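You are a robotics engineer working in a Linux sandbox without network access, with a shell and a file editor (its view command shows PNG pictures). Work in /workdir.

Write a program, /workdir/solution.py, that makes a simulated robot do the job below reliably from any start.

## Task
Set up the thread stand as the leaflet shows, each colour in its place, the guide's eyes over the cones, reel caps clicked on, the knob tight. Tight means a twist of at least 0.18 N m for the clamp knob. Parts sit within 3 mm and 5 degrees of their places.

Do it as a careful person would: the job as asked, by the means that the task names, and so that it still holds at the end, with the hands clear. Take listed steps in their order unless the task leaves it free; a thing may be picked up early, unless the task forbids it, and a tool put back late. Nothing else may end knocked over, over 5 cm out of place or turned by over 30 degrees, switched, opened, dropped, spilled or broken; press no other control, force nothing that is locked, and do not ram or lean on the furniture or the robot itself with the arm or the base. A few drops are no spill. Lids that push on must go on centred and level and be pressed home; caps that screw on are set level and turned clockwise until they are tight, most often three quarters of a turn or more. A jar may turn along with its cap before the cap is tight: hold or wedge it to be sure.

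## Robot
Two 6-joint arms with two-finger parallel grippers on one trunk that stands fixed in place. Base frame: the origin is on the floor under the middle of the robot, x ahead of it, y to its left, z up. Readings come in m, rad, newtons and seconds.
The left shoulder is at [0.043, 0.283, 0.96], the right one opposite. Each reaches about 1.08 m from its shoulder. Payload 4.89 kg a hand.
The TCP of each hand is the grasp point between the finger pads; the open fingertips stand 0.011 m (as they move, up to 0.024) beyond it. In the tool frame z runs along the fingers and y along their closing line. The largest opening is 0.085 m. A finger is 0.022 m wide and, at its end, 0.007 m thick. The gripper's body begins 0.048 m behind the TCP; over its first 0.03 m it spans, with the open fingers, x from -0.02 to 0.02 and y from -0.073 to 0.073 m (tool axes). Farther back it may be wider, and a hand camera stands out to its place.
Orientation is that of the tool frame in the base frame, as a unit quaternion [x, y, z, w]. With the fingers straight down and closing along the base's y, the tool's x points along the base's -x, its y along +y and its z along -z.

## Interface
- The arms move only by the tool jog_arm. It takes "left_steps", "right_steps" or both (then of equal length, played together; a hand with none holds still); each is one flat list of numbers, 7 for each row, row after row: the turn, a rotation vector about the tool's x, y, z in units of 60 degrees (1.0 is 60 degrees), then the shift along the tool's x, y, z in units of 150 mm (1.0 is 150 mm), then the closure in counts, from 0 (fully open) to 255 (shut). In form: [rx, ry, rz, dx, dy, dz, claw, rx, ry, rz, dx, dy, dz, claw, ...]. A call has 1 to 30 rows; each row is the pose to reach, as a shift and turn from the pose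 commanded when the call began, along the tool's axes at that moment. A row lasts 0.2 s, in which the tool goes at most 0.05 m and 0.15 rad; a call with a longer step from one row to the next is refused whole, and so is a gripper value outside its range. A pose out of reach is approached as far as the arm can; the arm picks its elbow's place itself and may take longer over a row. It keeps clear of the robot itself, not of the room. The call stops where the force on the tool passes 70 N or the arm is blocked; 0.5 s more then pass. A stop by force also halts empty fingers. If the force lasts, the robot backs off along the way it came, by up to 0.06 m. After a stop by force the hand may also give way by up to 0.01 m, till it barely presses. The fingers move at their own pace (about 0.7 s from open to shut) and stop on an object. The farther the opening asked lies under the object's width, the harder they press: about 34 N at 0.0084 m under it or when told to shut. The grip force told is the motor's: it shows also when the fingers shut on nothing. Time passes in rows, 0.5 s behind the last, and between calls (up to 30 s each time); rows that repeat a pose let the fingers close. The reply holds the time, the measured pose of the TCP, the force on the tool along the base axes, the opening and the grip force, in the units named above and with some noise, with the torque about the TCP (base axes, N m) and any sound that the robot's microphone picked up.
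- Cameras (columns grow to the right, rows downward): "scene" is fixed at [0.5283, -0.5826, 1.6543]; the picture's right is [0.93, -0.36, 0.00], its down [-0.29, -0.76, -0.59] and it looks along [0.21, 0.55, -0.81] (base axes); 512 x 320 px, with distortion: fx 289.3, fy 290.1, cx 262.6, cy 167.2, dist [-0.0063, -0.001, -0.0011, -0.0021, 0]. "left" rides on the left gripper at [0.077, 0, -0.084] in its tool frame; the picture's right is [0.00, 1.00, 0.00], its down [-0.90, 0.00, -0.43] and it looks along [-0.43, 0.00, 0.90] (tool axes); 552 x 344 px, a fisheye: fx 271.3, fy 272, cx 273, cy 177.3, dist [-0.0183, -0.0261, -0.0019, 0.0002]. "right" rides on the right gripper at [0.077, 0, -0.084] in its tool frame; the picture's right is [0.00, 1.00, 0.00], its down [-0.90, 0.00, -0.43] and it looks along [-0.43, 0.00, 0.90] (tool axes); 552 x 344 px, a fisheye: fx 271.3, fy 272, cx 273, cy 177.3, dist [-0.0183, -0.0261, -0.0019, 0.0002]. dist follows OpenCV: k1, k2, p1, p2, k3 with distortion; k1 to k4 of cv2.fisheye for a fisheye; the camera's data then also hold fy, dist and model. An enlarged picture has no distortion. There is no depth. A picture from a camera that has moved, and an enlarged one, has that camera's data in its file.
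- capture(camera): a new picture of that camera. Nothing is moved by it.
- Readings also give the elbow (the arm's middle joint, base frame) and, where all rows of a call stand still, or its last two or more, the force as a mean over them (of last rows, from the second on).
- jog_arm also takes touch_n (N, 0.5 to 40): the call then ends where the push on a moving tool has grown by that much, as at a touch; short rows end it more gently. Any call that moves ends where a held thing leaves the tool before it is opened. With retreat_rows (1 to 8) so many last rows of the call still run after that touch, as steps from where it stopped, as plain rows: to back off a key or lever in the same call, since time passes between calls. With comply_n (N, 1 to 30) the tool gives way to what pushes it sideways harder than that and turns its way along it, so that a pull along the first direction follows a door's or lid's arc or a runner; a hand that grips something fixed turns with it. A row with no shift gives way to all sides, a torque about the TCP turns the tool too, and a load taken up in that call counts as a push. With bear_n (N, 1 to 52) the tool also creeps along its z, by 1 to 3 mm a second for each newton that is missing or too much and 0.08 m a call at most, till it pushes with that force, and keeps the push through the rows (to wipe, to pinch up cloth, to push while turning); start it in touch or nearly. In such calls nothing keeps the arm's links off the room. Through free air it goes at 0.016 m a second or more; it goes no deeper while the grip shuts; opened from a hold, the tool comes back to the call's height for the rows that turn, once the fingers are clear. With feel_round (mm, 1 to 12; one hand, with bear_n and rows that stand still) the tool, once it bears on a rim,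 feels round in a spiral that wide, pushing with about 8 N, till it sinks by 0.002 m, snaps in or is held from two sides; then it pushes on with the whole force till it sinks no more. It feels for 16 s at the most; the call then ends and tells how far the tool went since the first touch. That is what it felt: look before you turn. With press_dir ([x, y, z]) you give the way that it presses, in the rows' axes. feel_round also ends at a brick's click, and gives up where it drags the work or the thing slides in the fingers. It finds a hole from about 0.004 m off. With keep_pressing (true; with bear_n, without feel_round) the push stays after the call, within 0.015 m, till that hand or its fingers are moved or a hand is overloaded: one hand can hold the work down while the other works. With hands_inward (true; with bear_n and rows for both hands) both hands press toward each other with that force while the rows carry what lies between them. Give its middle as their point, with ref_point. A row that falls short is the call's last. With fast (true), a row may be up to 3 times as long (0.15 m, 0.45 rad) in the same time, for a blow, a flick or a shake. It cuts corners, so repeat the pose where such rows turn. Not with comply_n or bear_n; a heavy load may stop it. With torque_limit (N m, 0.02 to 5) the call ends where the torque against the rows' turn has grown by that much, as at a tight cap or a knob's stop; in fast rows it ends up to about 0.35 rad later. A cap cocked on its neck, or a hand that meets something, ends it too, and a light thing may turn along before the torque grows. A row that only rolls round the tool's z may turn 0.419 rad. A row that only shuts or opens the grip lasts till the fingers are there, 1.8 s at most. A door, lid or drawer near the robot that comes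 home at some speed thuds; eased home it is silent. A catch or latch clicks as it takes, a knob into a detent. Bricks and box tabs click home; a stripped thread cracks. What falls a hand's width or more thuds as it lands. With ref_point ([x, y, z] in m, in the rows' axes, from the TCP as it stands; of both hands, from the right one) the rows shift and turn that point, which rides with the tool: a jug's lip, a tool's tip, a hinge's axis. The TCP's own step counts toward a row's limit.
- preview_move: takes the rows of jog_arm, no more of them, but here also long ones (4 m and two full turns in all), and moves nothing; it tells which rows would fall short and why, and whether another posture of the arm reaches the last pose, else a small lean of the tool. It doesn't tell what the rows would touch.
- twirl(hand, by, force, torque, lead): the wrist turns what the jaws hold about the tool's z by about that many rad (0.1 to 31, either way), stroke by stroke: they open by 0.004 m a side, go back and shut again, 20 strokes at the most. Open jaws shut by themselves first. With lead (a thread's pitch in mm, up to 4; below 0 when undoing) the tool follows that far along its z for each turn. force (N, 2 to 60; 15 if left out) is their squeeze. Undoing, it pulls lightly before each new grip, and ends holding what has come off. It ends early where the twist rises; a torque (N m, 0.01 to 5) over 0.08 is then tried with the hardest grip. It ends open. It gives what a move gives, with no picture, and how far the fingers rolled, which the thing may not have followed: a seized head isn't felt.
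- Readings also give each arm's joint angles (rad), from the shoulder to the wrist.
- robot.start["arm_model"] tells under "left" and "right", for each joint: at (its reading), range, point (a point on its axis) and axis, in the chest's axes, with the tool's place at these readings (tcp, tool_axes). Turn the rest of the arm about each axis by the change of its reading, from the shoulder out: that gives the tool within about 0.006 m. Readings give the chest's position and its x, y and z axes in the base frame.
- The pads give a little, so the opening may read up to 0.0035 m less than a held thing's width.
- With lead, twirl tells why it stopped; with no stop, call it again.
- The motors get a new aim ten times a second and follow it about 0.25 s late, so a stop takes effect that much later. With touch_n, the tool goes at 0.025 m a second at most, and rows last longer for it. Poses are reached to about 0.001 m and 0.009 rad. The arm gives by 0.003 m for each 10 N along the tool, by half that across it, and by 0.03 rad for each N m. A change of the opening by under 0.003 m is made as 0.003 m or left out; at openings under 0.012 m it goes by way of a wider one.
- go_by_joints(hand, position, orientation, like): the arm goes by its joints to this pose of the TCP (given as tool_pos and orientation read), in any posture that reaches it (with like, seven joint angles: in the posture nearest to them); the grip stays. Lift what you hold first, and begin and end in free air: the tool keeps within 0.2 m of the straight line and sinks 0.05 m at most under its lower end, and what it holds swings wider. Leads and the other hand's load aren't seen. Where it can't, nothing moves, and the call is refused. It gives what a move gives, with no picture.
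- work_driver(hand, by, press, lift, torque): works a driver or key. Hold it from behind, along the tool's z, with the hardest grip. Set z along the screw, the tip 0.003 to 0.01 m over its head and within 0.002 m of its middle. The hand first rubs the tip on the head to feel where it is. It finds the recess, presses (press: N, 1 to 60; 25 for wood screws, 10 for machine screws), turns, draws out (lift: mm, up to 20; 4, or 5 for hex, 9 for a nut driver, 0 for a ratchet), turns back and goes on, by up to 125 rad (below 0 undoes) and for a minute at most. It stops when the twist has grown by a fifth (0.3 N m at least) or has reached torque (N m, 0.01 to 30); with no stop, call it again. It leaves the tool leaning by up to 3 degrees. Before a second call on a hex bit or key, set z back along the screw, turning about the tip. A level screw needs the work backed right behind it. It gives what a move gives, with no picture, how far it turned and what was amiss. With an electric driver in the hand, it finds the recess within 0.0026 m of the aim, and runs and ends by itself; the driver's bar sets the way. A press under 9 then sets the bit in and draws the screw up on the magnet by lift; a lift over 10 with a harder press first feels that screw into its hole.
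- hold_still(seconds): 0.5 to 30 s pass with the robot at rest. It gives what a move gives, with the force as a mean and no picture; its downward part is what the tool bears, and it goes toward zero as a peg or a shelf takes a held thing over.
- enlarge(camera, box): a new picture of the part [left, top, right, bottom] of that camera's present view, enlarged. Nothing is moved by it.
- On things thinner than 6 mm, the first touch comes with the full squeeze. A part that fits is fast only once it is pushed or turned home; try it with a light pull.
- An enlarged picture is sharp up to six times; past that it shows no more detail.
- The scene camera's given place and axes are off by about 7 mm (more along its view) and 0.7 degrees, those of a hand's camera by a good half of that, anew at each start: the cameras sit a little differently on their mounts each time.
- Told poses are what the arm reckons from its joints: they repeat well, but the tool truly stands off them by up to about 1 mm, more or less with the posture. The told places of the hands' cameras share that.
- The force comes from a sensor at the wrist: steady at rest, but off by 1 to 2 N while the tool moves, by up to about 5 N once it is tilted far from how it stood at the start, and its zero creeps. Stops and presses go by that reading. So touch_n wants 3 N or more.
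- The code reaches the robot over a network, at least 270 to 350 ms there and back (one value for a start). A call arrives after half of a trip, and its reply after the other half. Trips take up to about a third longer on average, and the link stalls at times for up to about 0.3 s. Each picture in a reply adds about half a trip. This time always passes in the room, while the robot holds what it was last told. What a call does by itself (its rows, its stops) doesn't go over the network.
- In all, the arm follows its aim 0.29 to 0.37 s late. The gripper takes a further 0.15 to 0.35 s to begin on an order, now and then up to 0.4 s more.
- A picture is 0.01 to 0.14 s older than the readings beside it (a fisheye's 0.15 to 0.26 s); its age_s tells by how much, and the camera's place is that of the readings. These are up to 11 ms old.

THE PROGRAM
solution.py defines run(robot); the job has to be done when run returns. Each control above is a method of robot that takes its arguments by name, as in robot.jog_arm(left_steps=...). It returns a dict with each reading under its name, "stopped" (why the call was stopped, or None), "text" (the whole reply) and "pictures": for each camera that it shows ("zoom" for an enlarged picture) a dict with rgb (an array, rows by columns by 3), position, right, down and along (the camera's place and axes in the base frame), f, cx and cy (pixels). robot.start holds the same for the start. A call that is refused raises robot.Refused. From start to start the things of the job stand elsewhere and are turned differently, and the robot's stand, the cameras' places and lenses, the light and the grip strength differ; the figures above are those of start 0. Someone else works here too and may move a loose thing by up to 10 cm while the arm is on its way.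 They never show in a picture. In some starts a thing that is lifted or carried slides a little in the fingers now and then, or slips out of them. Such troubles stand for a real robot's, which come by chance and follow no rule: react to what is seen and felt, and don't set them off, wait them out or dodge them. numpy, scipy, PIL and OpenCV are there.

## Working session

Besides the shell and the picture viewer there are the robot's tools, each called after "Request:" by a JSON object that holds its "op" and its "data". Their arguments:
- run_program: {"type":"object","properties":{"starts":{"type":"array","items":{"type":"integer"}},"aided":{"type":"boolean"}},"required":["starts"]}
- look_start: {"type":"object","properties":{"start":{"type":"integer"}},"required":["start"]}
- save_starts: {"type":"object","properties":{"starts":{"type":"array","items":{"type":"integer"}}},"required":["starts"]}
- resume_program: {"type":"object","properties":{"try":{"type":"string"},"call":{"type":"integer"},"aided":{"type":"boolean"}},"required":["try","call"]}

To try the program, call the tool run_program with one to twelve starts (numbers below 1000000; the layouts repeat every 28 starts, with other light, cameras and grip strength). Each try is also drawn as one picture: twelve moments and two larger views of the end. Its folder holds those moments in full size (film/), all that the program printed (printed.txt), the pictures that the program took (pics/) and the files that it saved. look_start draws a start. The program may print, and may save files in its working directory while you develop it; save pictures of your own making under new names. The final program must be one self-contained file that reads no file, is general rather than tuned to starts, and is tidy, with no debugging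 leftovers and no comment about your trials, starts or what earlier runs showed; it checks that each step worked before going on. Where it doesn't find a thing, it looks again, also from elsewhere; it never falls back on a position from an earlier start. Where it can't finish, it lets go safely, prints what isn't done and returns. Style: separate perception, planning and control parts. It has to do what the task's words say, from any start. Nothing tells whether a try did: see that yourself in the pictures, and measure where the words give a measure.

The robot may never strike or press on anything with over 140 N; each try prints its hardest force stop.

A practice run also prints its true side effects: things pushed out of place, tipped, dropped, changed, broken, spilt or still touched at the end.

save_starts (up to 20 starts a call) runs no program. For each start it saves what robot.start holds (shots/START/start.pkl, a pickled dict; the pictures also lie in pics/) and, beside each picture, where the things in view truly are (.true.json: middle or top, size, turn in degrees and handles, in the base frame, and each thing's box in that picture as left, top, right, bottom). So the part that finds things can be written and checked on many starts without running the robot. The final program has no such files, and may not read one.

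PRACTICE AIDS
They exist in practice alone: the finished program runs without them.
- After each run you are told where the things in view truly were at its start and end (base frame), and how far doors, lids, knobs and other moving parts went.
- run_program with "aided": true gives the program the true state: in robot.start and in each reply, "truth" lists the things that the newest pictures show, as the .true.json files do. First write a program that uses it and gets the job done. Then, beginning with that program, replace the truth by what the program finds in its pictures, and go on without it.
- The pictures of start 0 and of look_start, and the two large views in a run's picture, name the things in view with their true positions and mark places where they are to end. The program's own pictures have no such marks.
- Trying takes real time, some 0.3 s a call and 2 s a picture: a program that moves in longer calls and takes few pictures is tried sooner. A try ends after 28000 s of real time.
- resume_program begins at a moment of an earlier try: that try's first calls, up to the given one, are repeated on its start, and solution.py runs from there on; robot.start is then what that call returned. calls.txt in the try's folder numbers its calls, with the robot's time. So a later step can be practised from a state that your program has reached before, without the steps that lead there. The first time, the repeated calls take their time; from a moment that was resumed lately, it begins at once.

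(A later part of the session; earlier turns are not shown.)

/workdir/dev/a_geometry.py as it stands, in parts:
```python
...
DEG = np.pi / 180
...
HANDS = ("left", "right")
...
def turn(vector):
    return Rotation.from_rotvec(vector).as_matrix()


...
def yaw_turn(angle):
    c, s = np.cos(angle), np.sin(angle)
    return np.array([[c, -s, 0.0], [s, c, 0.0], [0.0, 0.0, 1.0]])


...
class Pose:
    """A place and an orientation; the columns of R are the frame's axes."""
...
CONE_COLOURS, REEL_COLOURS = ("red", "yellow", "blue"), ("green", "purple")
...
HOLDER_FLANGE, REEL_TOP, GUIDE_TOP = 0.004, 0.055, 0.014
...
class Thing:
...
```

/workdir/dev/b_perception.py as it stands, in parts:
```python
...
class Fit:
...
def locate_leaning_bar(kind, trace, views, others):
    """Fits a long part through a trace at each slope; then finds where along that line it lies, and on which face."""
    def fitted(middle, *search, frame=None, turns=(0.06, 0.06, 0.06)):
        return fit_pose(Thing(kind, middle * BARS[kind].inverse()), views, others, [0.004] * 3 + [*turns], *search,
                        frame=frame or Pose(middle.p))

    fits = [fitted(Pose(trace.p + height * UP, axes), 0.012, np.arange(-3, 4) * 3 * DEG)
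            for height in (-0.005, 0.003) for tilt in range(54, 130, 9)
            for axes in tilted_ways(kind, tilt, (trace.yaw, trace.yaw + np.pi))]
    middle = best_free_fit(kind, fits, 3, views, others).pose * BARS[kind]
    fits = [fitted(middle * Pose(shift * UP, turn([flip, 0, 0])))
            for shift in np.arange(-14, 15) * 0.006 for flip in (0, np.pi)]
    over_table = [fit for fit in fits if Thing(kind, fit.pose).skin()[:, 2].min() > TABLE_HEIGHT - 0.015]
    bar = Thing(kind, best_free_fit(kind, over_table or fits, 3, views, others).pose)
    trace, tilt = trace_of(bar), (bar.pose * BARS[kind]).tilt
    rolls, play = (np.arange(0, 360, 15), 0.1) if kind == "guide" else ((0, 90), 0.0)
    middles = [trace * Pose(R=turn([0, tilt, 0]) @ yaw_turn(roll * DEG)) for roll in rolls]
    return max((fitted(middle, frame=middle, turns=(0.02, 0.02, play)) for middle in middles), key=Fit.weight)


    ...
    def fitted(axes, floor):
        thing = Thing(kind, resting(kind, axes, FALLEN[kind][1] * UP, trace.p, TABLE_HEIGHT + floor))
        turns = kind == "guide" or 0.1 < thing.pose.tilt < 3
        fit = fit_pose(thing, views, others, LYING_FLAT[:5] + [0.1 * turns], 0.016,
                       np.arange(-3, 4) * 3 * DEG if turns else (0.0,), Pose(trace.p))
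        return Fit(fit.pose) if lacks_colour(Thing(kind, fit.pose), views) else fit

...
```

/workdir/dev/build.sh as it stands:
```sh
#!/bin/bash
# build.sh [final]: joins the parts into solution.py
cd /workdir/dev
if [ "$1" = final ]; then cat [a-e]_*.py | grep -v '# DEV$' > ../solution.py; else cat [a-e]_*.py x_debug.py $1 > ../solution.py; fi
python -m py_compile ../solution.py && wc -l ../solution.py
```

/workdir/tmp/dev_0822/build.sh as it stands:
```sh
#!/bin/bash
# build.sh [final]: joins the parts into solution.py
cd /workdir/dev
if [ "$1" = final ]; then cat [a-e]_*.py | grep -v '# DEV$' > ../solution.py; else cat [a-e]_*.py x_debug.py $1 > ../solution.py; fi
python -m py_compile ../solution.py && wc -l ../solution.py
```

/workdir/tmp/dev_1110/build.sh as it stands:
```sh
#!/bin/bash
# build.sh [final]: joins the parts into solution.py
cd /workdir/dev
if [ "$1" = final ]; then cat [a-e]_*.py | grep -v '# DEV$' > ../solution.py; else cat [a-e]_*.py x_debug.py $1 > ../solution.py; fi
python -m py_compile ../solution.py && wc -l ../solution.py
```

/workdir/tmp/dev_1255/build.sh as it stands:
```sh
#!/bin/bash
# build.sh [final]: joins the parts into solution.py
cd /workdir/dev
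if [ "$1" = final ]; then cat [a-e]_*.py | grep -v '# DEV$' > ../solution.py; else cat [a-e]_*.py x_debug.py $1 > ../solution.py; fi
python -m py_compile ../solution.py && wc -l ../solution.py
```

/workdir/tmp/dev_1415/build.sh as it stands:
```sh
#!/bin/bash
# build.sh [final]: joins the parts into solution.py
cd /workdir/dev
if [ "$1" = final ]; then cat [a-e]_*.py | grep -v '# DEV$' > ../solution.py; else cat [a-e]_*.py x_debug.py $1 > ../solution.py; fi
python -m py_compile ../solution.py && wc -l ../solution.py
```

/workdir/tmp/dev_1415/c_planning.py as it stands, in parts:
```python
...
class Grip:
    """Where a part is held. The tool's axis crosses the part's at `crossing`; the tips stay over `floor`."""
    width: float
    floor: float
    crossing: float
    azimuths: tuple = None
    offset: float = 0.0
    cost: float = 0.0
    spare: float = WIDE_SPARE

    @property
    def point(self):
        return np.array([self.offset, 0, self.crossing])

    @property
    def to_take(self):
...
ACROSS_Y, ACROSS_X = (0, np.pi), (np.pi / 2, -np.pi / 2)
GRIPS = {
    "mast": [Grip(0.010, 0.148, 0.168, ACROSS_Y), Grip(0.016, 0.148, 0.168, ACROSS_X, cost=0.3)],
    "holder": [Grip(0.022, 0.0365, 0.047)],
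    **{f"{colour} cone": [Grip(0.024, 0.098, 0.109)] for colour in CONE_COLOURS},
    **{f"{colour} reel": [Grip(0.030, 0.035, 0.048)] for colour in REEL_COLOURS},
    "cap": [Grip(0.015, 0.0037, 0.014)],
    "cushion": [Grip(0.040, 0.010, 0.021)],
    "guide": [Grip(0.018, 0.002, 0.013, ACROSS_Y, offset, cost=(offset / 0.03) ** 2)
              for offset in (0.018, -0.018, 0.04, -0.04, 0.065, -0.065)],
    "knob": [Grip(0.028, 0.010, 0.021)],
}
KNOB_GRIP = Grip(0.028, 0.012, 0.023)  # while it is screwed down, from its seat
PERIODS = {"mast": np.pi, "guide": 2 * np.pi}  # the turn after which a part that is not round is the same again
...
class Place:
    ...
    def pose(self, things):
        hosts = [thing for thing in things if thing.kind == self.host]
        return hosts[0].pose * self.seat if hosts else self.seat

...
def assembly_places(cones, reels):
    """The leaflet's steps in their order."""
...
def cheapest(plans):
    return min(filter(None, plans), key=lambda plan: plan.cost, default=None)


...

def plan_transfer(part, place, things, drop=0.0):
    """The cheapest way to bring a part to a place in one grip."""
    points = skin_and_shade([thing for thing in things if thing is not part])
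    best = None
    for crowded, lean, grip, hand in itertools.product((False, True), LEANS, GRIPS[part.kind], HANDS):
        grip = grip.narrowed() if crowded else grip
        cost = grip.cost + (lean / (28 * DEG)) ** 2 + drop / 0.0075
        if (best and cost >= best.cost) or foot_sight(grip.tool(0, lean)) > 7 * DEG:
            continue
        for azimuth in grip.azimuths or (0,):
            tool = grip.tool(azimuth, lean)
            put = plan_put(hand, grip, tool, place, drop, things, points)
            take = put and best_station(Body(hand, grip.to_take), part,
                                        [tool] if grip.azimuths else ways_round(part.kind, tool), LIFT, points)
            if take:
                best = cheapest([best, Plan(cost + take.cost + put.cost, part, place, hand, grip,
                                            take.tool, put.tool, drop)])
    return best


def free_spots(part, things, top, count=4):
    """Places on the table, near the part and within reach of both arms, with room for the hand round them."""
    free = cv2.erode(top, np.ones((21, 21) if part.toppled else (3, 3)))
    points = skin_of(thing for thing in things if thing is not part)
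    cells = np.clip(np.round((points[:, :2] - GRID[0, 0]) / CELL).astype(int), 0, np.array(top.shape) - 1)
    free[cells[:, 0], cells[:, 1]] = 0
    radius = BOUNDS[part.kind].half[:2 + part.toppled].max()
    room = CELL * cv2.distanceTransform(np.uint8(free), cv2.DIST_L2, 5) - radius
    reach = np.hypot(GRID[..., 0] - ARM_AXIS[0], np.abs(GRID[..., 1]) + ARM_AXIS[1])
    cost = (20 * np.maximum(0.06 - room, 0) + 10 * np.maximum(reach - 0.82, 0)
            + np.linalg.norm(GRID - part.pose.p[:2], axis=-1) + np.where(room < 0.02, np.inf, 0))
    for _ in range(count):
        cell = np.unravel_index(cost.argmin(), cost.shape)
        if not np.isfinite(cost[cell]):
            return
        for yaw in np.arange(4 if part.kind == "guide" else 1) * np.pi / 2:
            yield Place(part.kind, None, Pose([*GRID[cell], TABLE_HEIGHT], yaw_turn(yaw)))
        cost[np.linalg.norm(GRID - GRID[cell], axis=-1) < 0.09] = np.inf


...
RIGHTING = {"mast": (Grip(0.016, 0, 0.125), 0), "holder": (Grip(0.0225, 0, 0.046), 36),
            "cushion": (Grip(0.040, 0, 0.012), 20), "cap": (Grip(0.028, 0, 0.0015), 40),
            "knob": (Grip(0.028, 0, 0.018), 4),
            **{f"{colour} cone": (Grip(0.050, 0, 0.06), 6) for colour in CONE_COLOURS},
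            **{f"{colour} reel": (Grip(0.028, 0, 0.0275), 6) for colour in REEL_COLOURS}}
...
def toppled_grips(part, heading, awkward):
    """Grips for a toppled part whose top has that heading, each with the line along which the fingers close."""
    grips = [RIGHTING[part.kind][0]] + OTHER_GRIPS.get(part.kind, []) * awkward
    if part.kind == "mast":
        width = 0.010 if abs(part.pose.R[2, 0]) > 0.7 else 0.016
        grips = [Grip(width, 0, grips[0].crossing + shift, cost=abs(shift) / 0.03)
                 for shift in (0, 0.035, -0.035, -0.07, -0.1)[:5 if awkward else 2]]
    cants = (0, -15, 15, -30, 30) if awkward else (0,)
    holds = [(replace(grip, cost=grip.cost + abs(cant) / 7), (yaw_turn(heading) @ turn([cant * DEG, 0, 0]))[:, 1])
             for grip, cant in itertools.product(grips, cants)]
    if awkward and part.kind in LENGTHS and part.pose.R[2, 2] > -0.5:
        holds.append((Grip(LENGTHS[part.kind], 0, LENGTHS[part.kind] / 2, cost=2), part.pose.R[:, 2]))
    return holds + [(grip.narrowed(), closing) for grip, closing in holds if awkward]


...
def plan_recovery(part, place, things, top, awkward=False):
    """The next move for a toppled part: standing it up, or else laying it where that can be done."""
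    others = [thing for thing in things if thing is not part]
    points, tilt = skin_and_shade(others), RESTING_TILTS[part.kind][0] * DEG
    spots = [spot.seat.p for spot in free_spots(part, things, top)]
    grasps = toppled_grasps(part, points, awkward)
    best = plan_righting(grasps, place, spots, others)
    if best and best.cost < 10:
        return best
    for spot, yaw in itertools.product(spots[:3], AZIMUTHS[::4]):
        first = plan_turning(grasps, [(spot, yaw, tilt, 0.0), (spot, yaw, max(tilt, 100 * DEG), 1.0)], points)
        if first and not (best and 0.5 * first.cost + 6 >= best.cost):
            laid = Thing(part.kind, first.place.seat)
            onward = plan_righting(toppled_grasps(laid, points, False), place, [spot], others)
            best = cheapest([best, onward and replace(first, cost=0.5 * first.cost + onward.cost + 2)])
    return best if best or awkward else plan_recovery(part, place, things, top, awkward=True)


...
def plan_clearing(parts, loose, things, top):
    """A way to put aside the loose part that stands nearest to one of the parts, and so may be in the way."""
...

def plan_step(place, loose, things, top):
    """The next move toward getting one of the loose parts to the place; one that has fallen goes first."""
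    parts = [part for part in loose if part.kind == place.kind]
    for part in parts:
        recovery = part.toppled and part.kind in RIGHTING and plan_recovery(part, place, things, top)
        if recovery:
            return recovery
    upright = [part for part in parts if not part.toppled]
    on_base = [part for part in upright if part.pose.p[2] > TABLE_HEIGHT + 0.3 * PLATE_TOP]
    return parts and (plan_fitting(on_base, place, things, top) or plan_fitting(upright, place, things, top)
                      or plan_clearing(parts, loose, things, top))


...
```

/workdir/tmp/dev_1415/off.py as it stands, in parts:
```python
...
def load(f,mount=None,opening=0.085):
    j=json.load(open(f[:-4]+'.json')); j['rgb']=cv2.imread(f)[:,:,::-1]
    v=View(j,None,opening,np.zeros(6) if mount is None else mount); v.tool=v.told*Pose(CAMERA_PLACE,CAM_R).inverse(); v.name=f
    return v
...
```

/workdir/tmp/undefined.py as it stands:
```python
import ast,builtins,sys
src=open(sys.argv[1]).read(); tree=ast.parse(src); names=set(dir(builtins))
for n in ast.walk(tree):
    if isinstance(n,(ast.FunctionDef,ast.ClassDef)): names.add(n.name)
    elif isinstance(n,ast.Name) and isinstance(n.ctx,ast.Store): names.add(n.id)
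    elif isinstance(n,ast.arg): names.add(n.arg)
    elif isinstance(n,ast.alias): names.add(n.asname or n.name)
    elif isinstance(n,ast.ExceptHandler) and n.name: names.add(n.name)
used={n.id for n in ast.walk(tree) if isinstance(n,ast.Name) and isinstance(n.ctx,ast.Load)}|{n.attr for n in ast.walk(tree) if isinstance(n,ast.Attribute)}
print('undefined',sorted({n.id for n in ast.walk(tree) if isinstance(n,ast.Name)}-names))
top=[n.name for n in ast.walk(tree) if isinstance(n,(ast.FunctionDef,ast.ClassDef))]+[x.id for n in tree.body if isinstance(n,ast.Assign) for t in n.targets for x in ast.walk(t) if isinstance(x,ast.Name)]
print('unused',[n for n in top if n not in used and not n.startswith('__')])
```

```bash
cd /workdir; python - <<'E'
p='dev/b_perception.py'; s=open(p).read()
old=s[s.index('    rolls, play = (np.arange(0, 360, 15)'):s.index('    return max((fitted(middle, frame=middle, turns=(0.02, 0.02, play))')]
new='''    rolls, play = (np.arange(-180, 180, 15), 0.1) if kind == "guide" else ((0, 90), 0.0)
    faces_up = [yaw_turn(roll * DEG) @ turn([0, np.pi * (abs(roll) > 90), 0]) for roll in rolls]
    middles = [trace * Pose(R=turn([0, tilt, 0]) @ face) for face in faces_up]
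'''
s=s.replace(old,new)
open(p,'w').write(s)

p='dev/c_planning.py'; s=open(p).read()
def rep(a,b):
    global s
    assert s.count(a)==1,(a,s.count(a))
    s=s.replace(a,b)
rep('    offset: float = 0.0\n','    offset: tuple = (0.0, 0.0)\n')
rep('np.array([self.offset, 0, self.crossing])','np.array([*self.offset, self.crossing])')
rep('''    "guide": [Grip(0.018, 0.002, 0.013, ACROSS_Y, offset, cost=(offset / 0.03) ** 2)
              for offset in (0.018''','''    "guide": [Grip(0.018, 0.002, 0.013, ACROSS_Y, (x, 0.0), cost=(x / 0.03) ** 2)
              for x in (0.018''')
rep('''KNOB_GRIP = Grip(''','''STEM_GRIP = Grip(0.002, 0.002, 0.007, ACROSS_X, (0.0, -0.028))  # the stem of the guide's middle eye
KNOB_GRIP = Grip(''')
rep('def plan_transfer(part, place, things, drop=0.0):','def plan_transfer(part, place, things, drop=0.0, grips=None):')
rep('LEANS, GRIPS[part.kind], HANDS):','LEANS, grips or GRIPS[part.kind], HANDS):')
rep('np.arange(4 if part.kind == "guide" else 1)','np.arange(4 if part.kind == "guide" and not part.toppled else 1)')
rep('''            "knob": (Grip(0.028, 0, 0.018), 4),
''','''            "knob": (Grip(0.028, 0, 0.018), 4), "guide": (Grip(0.018, 0, GUIDE_TOP / 2), 52),
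''')
rep('''    if part.kind == "mast":
        width = 0.010''','''    if part.kind == "guide":
        return [(replace(grips[0], width=width, offset=along.offset, cost=along.cost / 4), closing)
                for along in GRIPS["guide"] for width, closing in zip((0.018, GUIDE_TOP), part.pose.R.T[1:])
                if abs(closing[2]) < 0.72]
    if part.kind == "mast":
        width = 0.010''')
rep('RESTING_TILTS[part.kind][0] * DEG','RESTING_TILTS.get(part.kind, [90])[0] * DEG')
rep('''def plan_step(place, loose, things, top):''','''def plan_freeing(parts, things, top):
    """A way to put the guide aside by a stem, when it lies too close to the base for a finger to get between."""
    return cheapest(plan_transfer(part, spot, things, grips=[STEM_GRIP])
                    for part in parts if part.kind == "guide" for spot in free_spots(part, things, top))


def plan_step(place, loose, things, top):''')
rep('part.toppled and part.kind in RIGHTING and plan_recovery','part.toppled and plan_recovery')
rep('''                      or plan_clearing(parts, loose, things, top))''','''                      or plan_clearing(parts, loose, things, top) or plan_freeing(upright, things, top))''')
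open(p,'w').write(s)
E
grep -n "\.offset" dev/[a-e]_*.py
cat > tmp/t92.py <<'E'
import sys; sys.path.insert(0,'/workdir/dev')
from off import *
for n in sys.argv[1:]:
    T,top=pickle.load(open('tmp/guide_%s.pkl'%n,'rb')); things=[Thing(k,Pose(p,R)) for k,p,R in T]
    place=assembly_places(CONE_COLOURS,REEL_COLOURS)[-2]
    loose=[t for t in things if t.kind in('guide','knob','block','leaflet')]
    t0=time.time(); P=plan_step(place,loose,things,top)
    if not P: print(n,'NO PLAN',time.time()-t0); continue
    tk=P.part.pose*P.take; pt=P.place.pose(things)*P.put
    print(n,'cost %.1f'%P.cost,P.hand,P.grip,'host',P.place.host,'seat',P.place.seat.p,'tilt %.0f'%(P.place.seat.tilt/DEG),'\n   take',tk.p,tk.R[:,2],tk.R[:,1],'\n   put',pt.p,pt.R[:,2],pt.R[:,1],'%.1f s'%(time.time()-t0))
E
(python tmp/t92.py 039_start27 039_start1 039_start26 > tmp/o0.txt 2>&1 & python tmp/t92.py 039_start17 039_start7 039_start12 > tmp/o1.txt 2>&1; wait); cat tmp/o0.txt tmp/o1.txt
```

```text
dev/c_planning.py:99:        return np.array([*self.offset, self.crossing])
dev/c_planning.py:313:        return [(replace(grips[0], width=width, offset=along.offset, cost=along.cost / 4), closing)
039_start27 cost 2.0 left Grip(width=0.014, floor=0, crossing=0.007, azimuths=None, offset=(-0.018, 0.0), cost=0.09, spare=0.016) host None seat [0.8181 0.314  0.7565] tilt 52 
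   take [0.7207 0.0244 0.7746] [ 0.0014 -0.0352 -0.9994] [-0.0392  0.9986 -0.0352] 
   put [0.8    0.3144 0.7714] [ 0.1069  0.6063 -0.788 ] [0.1368 0.776  0.6157] 4.0 s
039_start1 cost 1.8 left Grip(width=0.018, floor=0.002, crossing=0.013, azimuths=(0, 3.141592653589793), offset=(0.04, 0.0), cost=1.7777777777777781, spare=0.016) host mast seat [0.   0.   0.18] tilt 0 
   take [0.7422 0.0455 0.7664] [ 0.  0. -1.] [0.4229 0.9062 0.    ] 
   put [0.824  0.1043 0.9601] [ 0.  0. -1.] [-0.9926 -0.1211  0.    ] 0.2 s
039_start26 cost 3.3 right Grip(width=0.018, floor=0.002, crossing=0.013, azimuths=(0, 3.141592653589793), offset=(-0.018, 0.0), cost=0.36, spare=0.016) host mast seat [0.   0.   0.18] tilt 0 
   take [ 0.6967 -0.1195  0.7785] [-0.3277 -0.0031 -0.9448] [-0.004   1.     -0.0018] 
   put [ 0.8767 -0.0728  0.9634] [-0.0308  0.4215 -0.9063] [0.9973 0.073  0.    ] 0.5 s
039_start17 cost 0.0 left Grip(width=0.002, floor=0.002, crossing=0.007, azimuths=(1.5707963267948966, -1.5707963267948966), offset=(0.0, -0.028), cost=0.0, spare=0.016) host None seat [0.83  0.306 0.74 ] tilt 0 
   take [0.6855 0.0331 0.7665] [ 0.  0. -1.] [0.0759 0.9971 0.    ] 
   put [0.802  0.306  0.7665] [ 0.  0. -1.] [0. 1. 0.] 57.4 s
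039_start7 cost 2.4 left Grip(width=0.018, floor=0.002, crossing=0.013, azimuths=(0, 3.141592653589793), offset=(0.018, 0.0), cost=0.36, spare=0.016) host mast seat [0.   0.   0.18] tilt 0 
   take [ 0.6761 -0.014   0.7785] [-0.2333 -0.0962 -0.9676] [-0.2901  0.9567 -0.0251] 
   put [0.8558 0.0403 0.9624] [ 0.0199 -0.3414 -0.9397] [-0.9983 -0.0583  0.    ] 0.3 s
039_start12 cost 1.8 left Grip(width=0.018, floor=0.002, crossing=0.013, azimuths=(0, 3.141592653589793), offset=(0.04, 0.0), cost=1.7777777777777781, spare=0.016) host mast seat [0.   0.   0.18] tilt 0 
   take [ 0.6385 -0.0459  0.7664] [ 0.  0. -1.] [ 1.     -0.0042  0.    ] 
   put [0.7348 0.0453 0.9597] [ 0.  0. -1.] [-0.9996  0.0281  0.    ] 0.7 s
```

```bash
cd /workdir; (python tmp/t83.py 0 > tmp/o0.txt 2>&1 & python tmp/t83.py 1 > tmp/o1.txt 2>&1; wait); grep -v "^standing\|ways\| standing " tmp/o0.txt tmp/o1.txt
```

```text
tmp/o0.txt:037_start0 (7, 8) sup 0.67 290 middle [0.9498 0.0529 0.8186] axis [0.9287 0.1581 0.3355] x up 0.00 low 0.7794 False 23.7
tmp/o0.txt:037_start9 (25, 26) sup 0.82 303 middle [ 0.8445 -0.1228  0.7599] axis [ 0.673  -0.7397  0.    ] x up -0.00 low 0.7549 False 26.6
tmp/o0.txt:034_start19 (16, 17) sup 0.82 323 middle [0.6918 0.0909 0.7541] axis [-0.8532  0.5114 -0.1029] x up 0.00 low 0.7408 False 27.9
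tmp/o0.txt:037_start19 (13, 14) sup 0.75 329 middle [ 0.7569 -0.096   0.745 ] axis [-0.7483  0.6633  0.    ] x up -0.00 low 0.7400 False 27.0
tmp/o1.txt:037_start9 (13, 14) sup 0.87 315 middle [ 0.8448 -0.123   0.7599] axis [ 0.6736 -0.7391  0.    ] x up -0.00 low 0.7549 False 35.9
tmp/o1.txt:025_start10 (7, 8, 9, 10) sup 0.85 523 middle [ 1.0562 -0.2281  0.76  ] axis [ 0.985   0.0616 -0.1615] x up -0.00 low 0.7408 False 26.5
tmp/o1.txt:037_start15 (11, 12) sup 0.82 323 middle [ 0.7304 -0.3454  0.745 ] axis [-0.9706 -0.2408  0.    ] x up -0.00 low 0.7400 False 25.1
tmp/o1.txt:037_start19 (17, 18) sup 0.83 331 middle [ 0.7907 -0.4178  0.745 ] axis [-0.9393  0.343   0.    ] x up -0.00 low 0.7400 False 19.4
tmp/o1.txt:037_start15 (16, 17) sup 0.72 168 middle [ 1.0483 -0.3904  0.745 ] axis [-0.9429 -0.3332  0.    ] x up -0.00 low 0.7400 False 10.8
```

```bash
cd /workdir; dev/build.sh final; python tmp/undefined.py solution.py; awk 'length>120' solution.py; grep -n "DEV\|say(\|note(" solution.py; cp solution.py tmp/final_v3.py
```

```text
2514 ../solution.py
undefined []
unused ['run']
```

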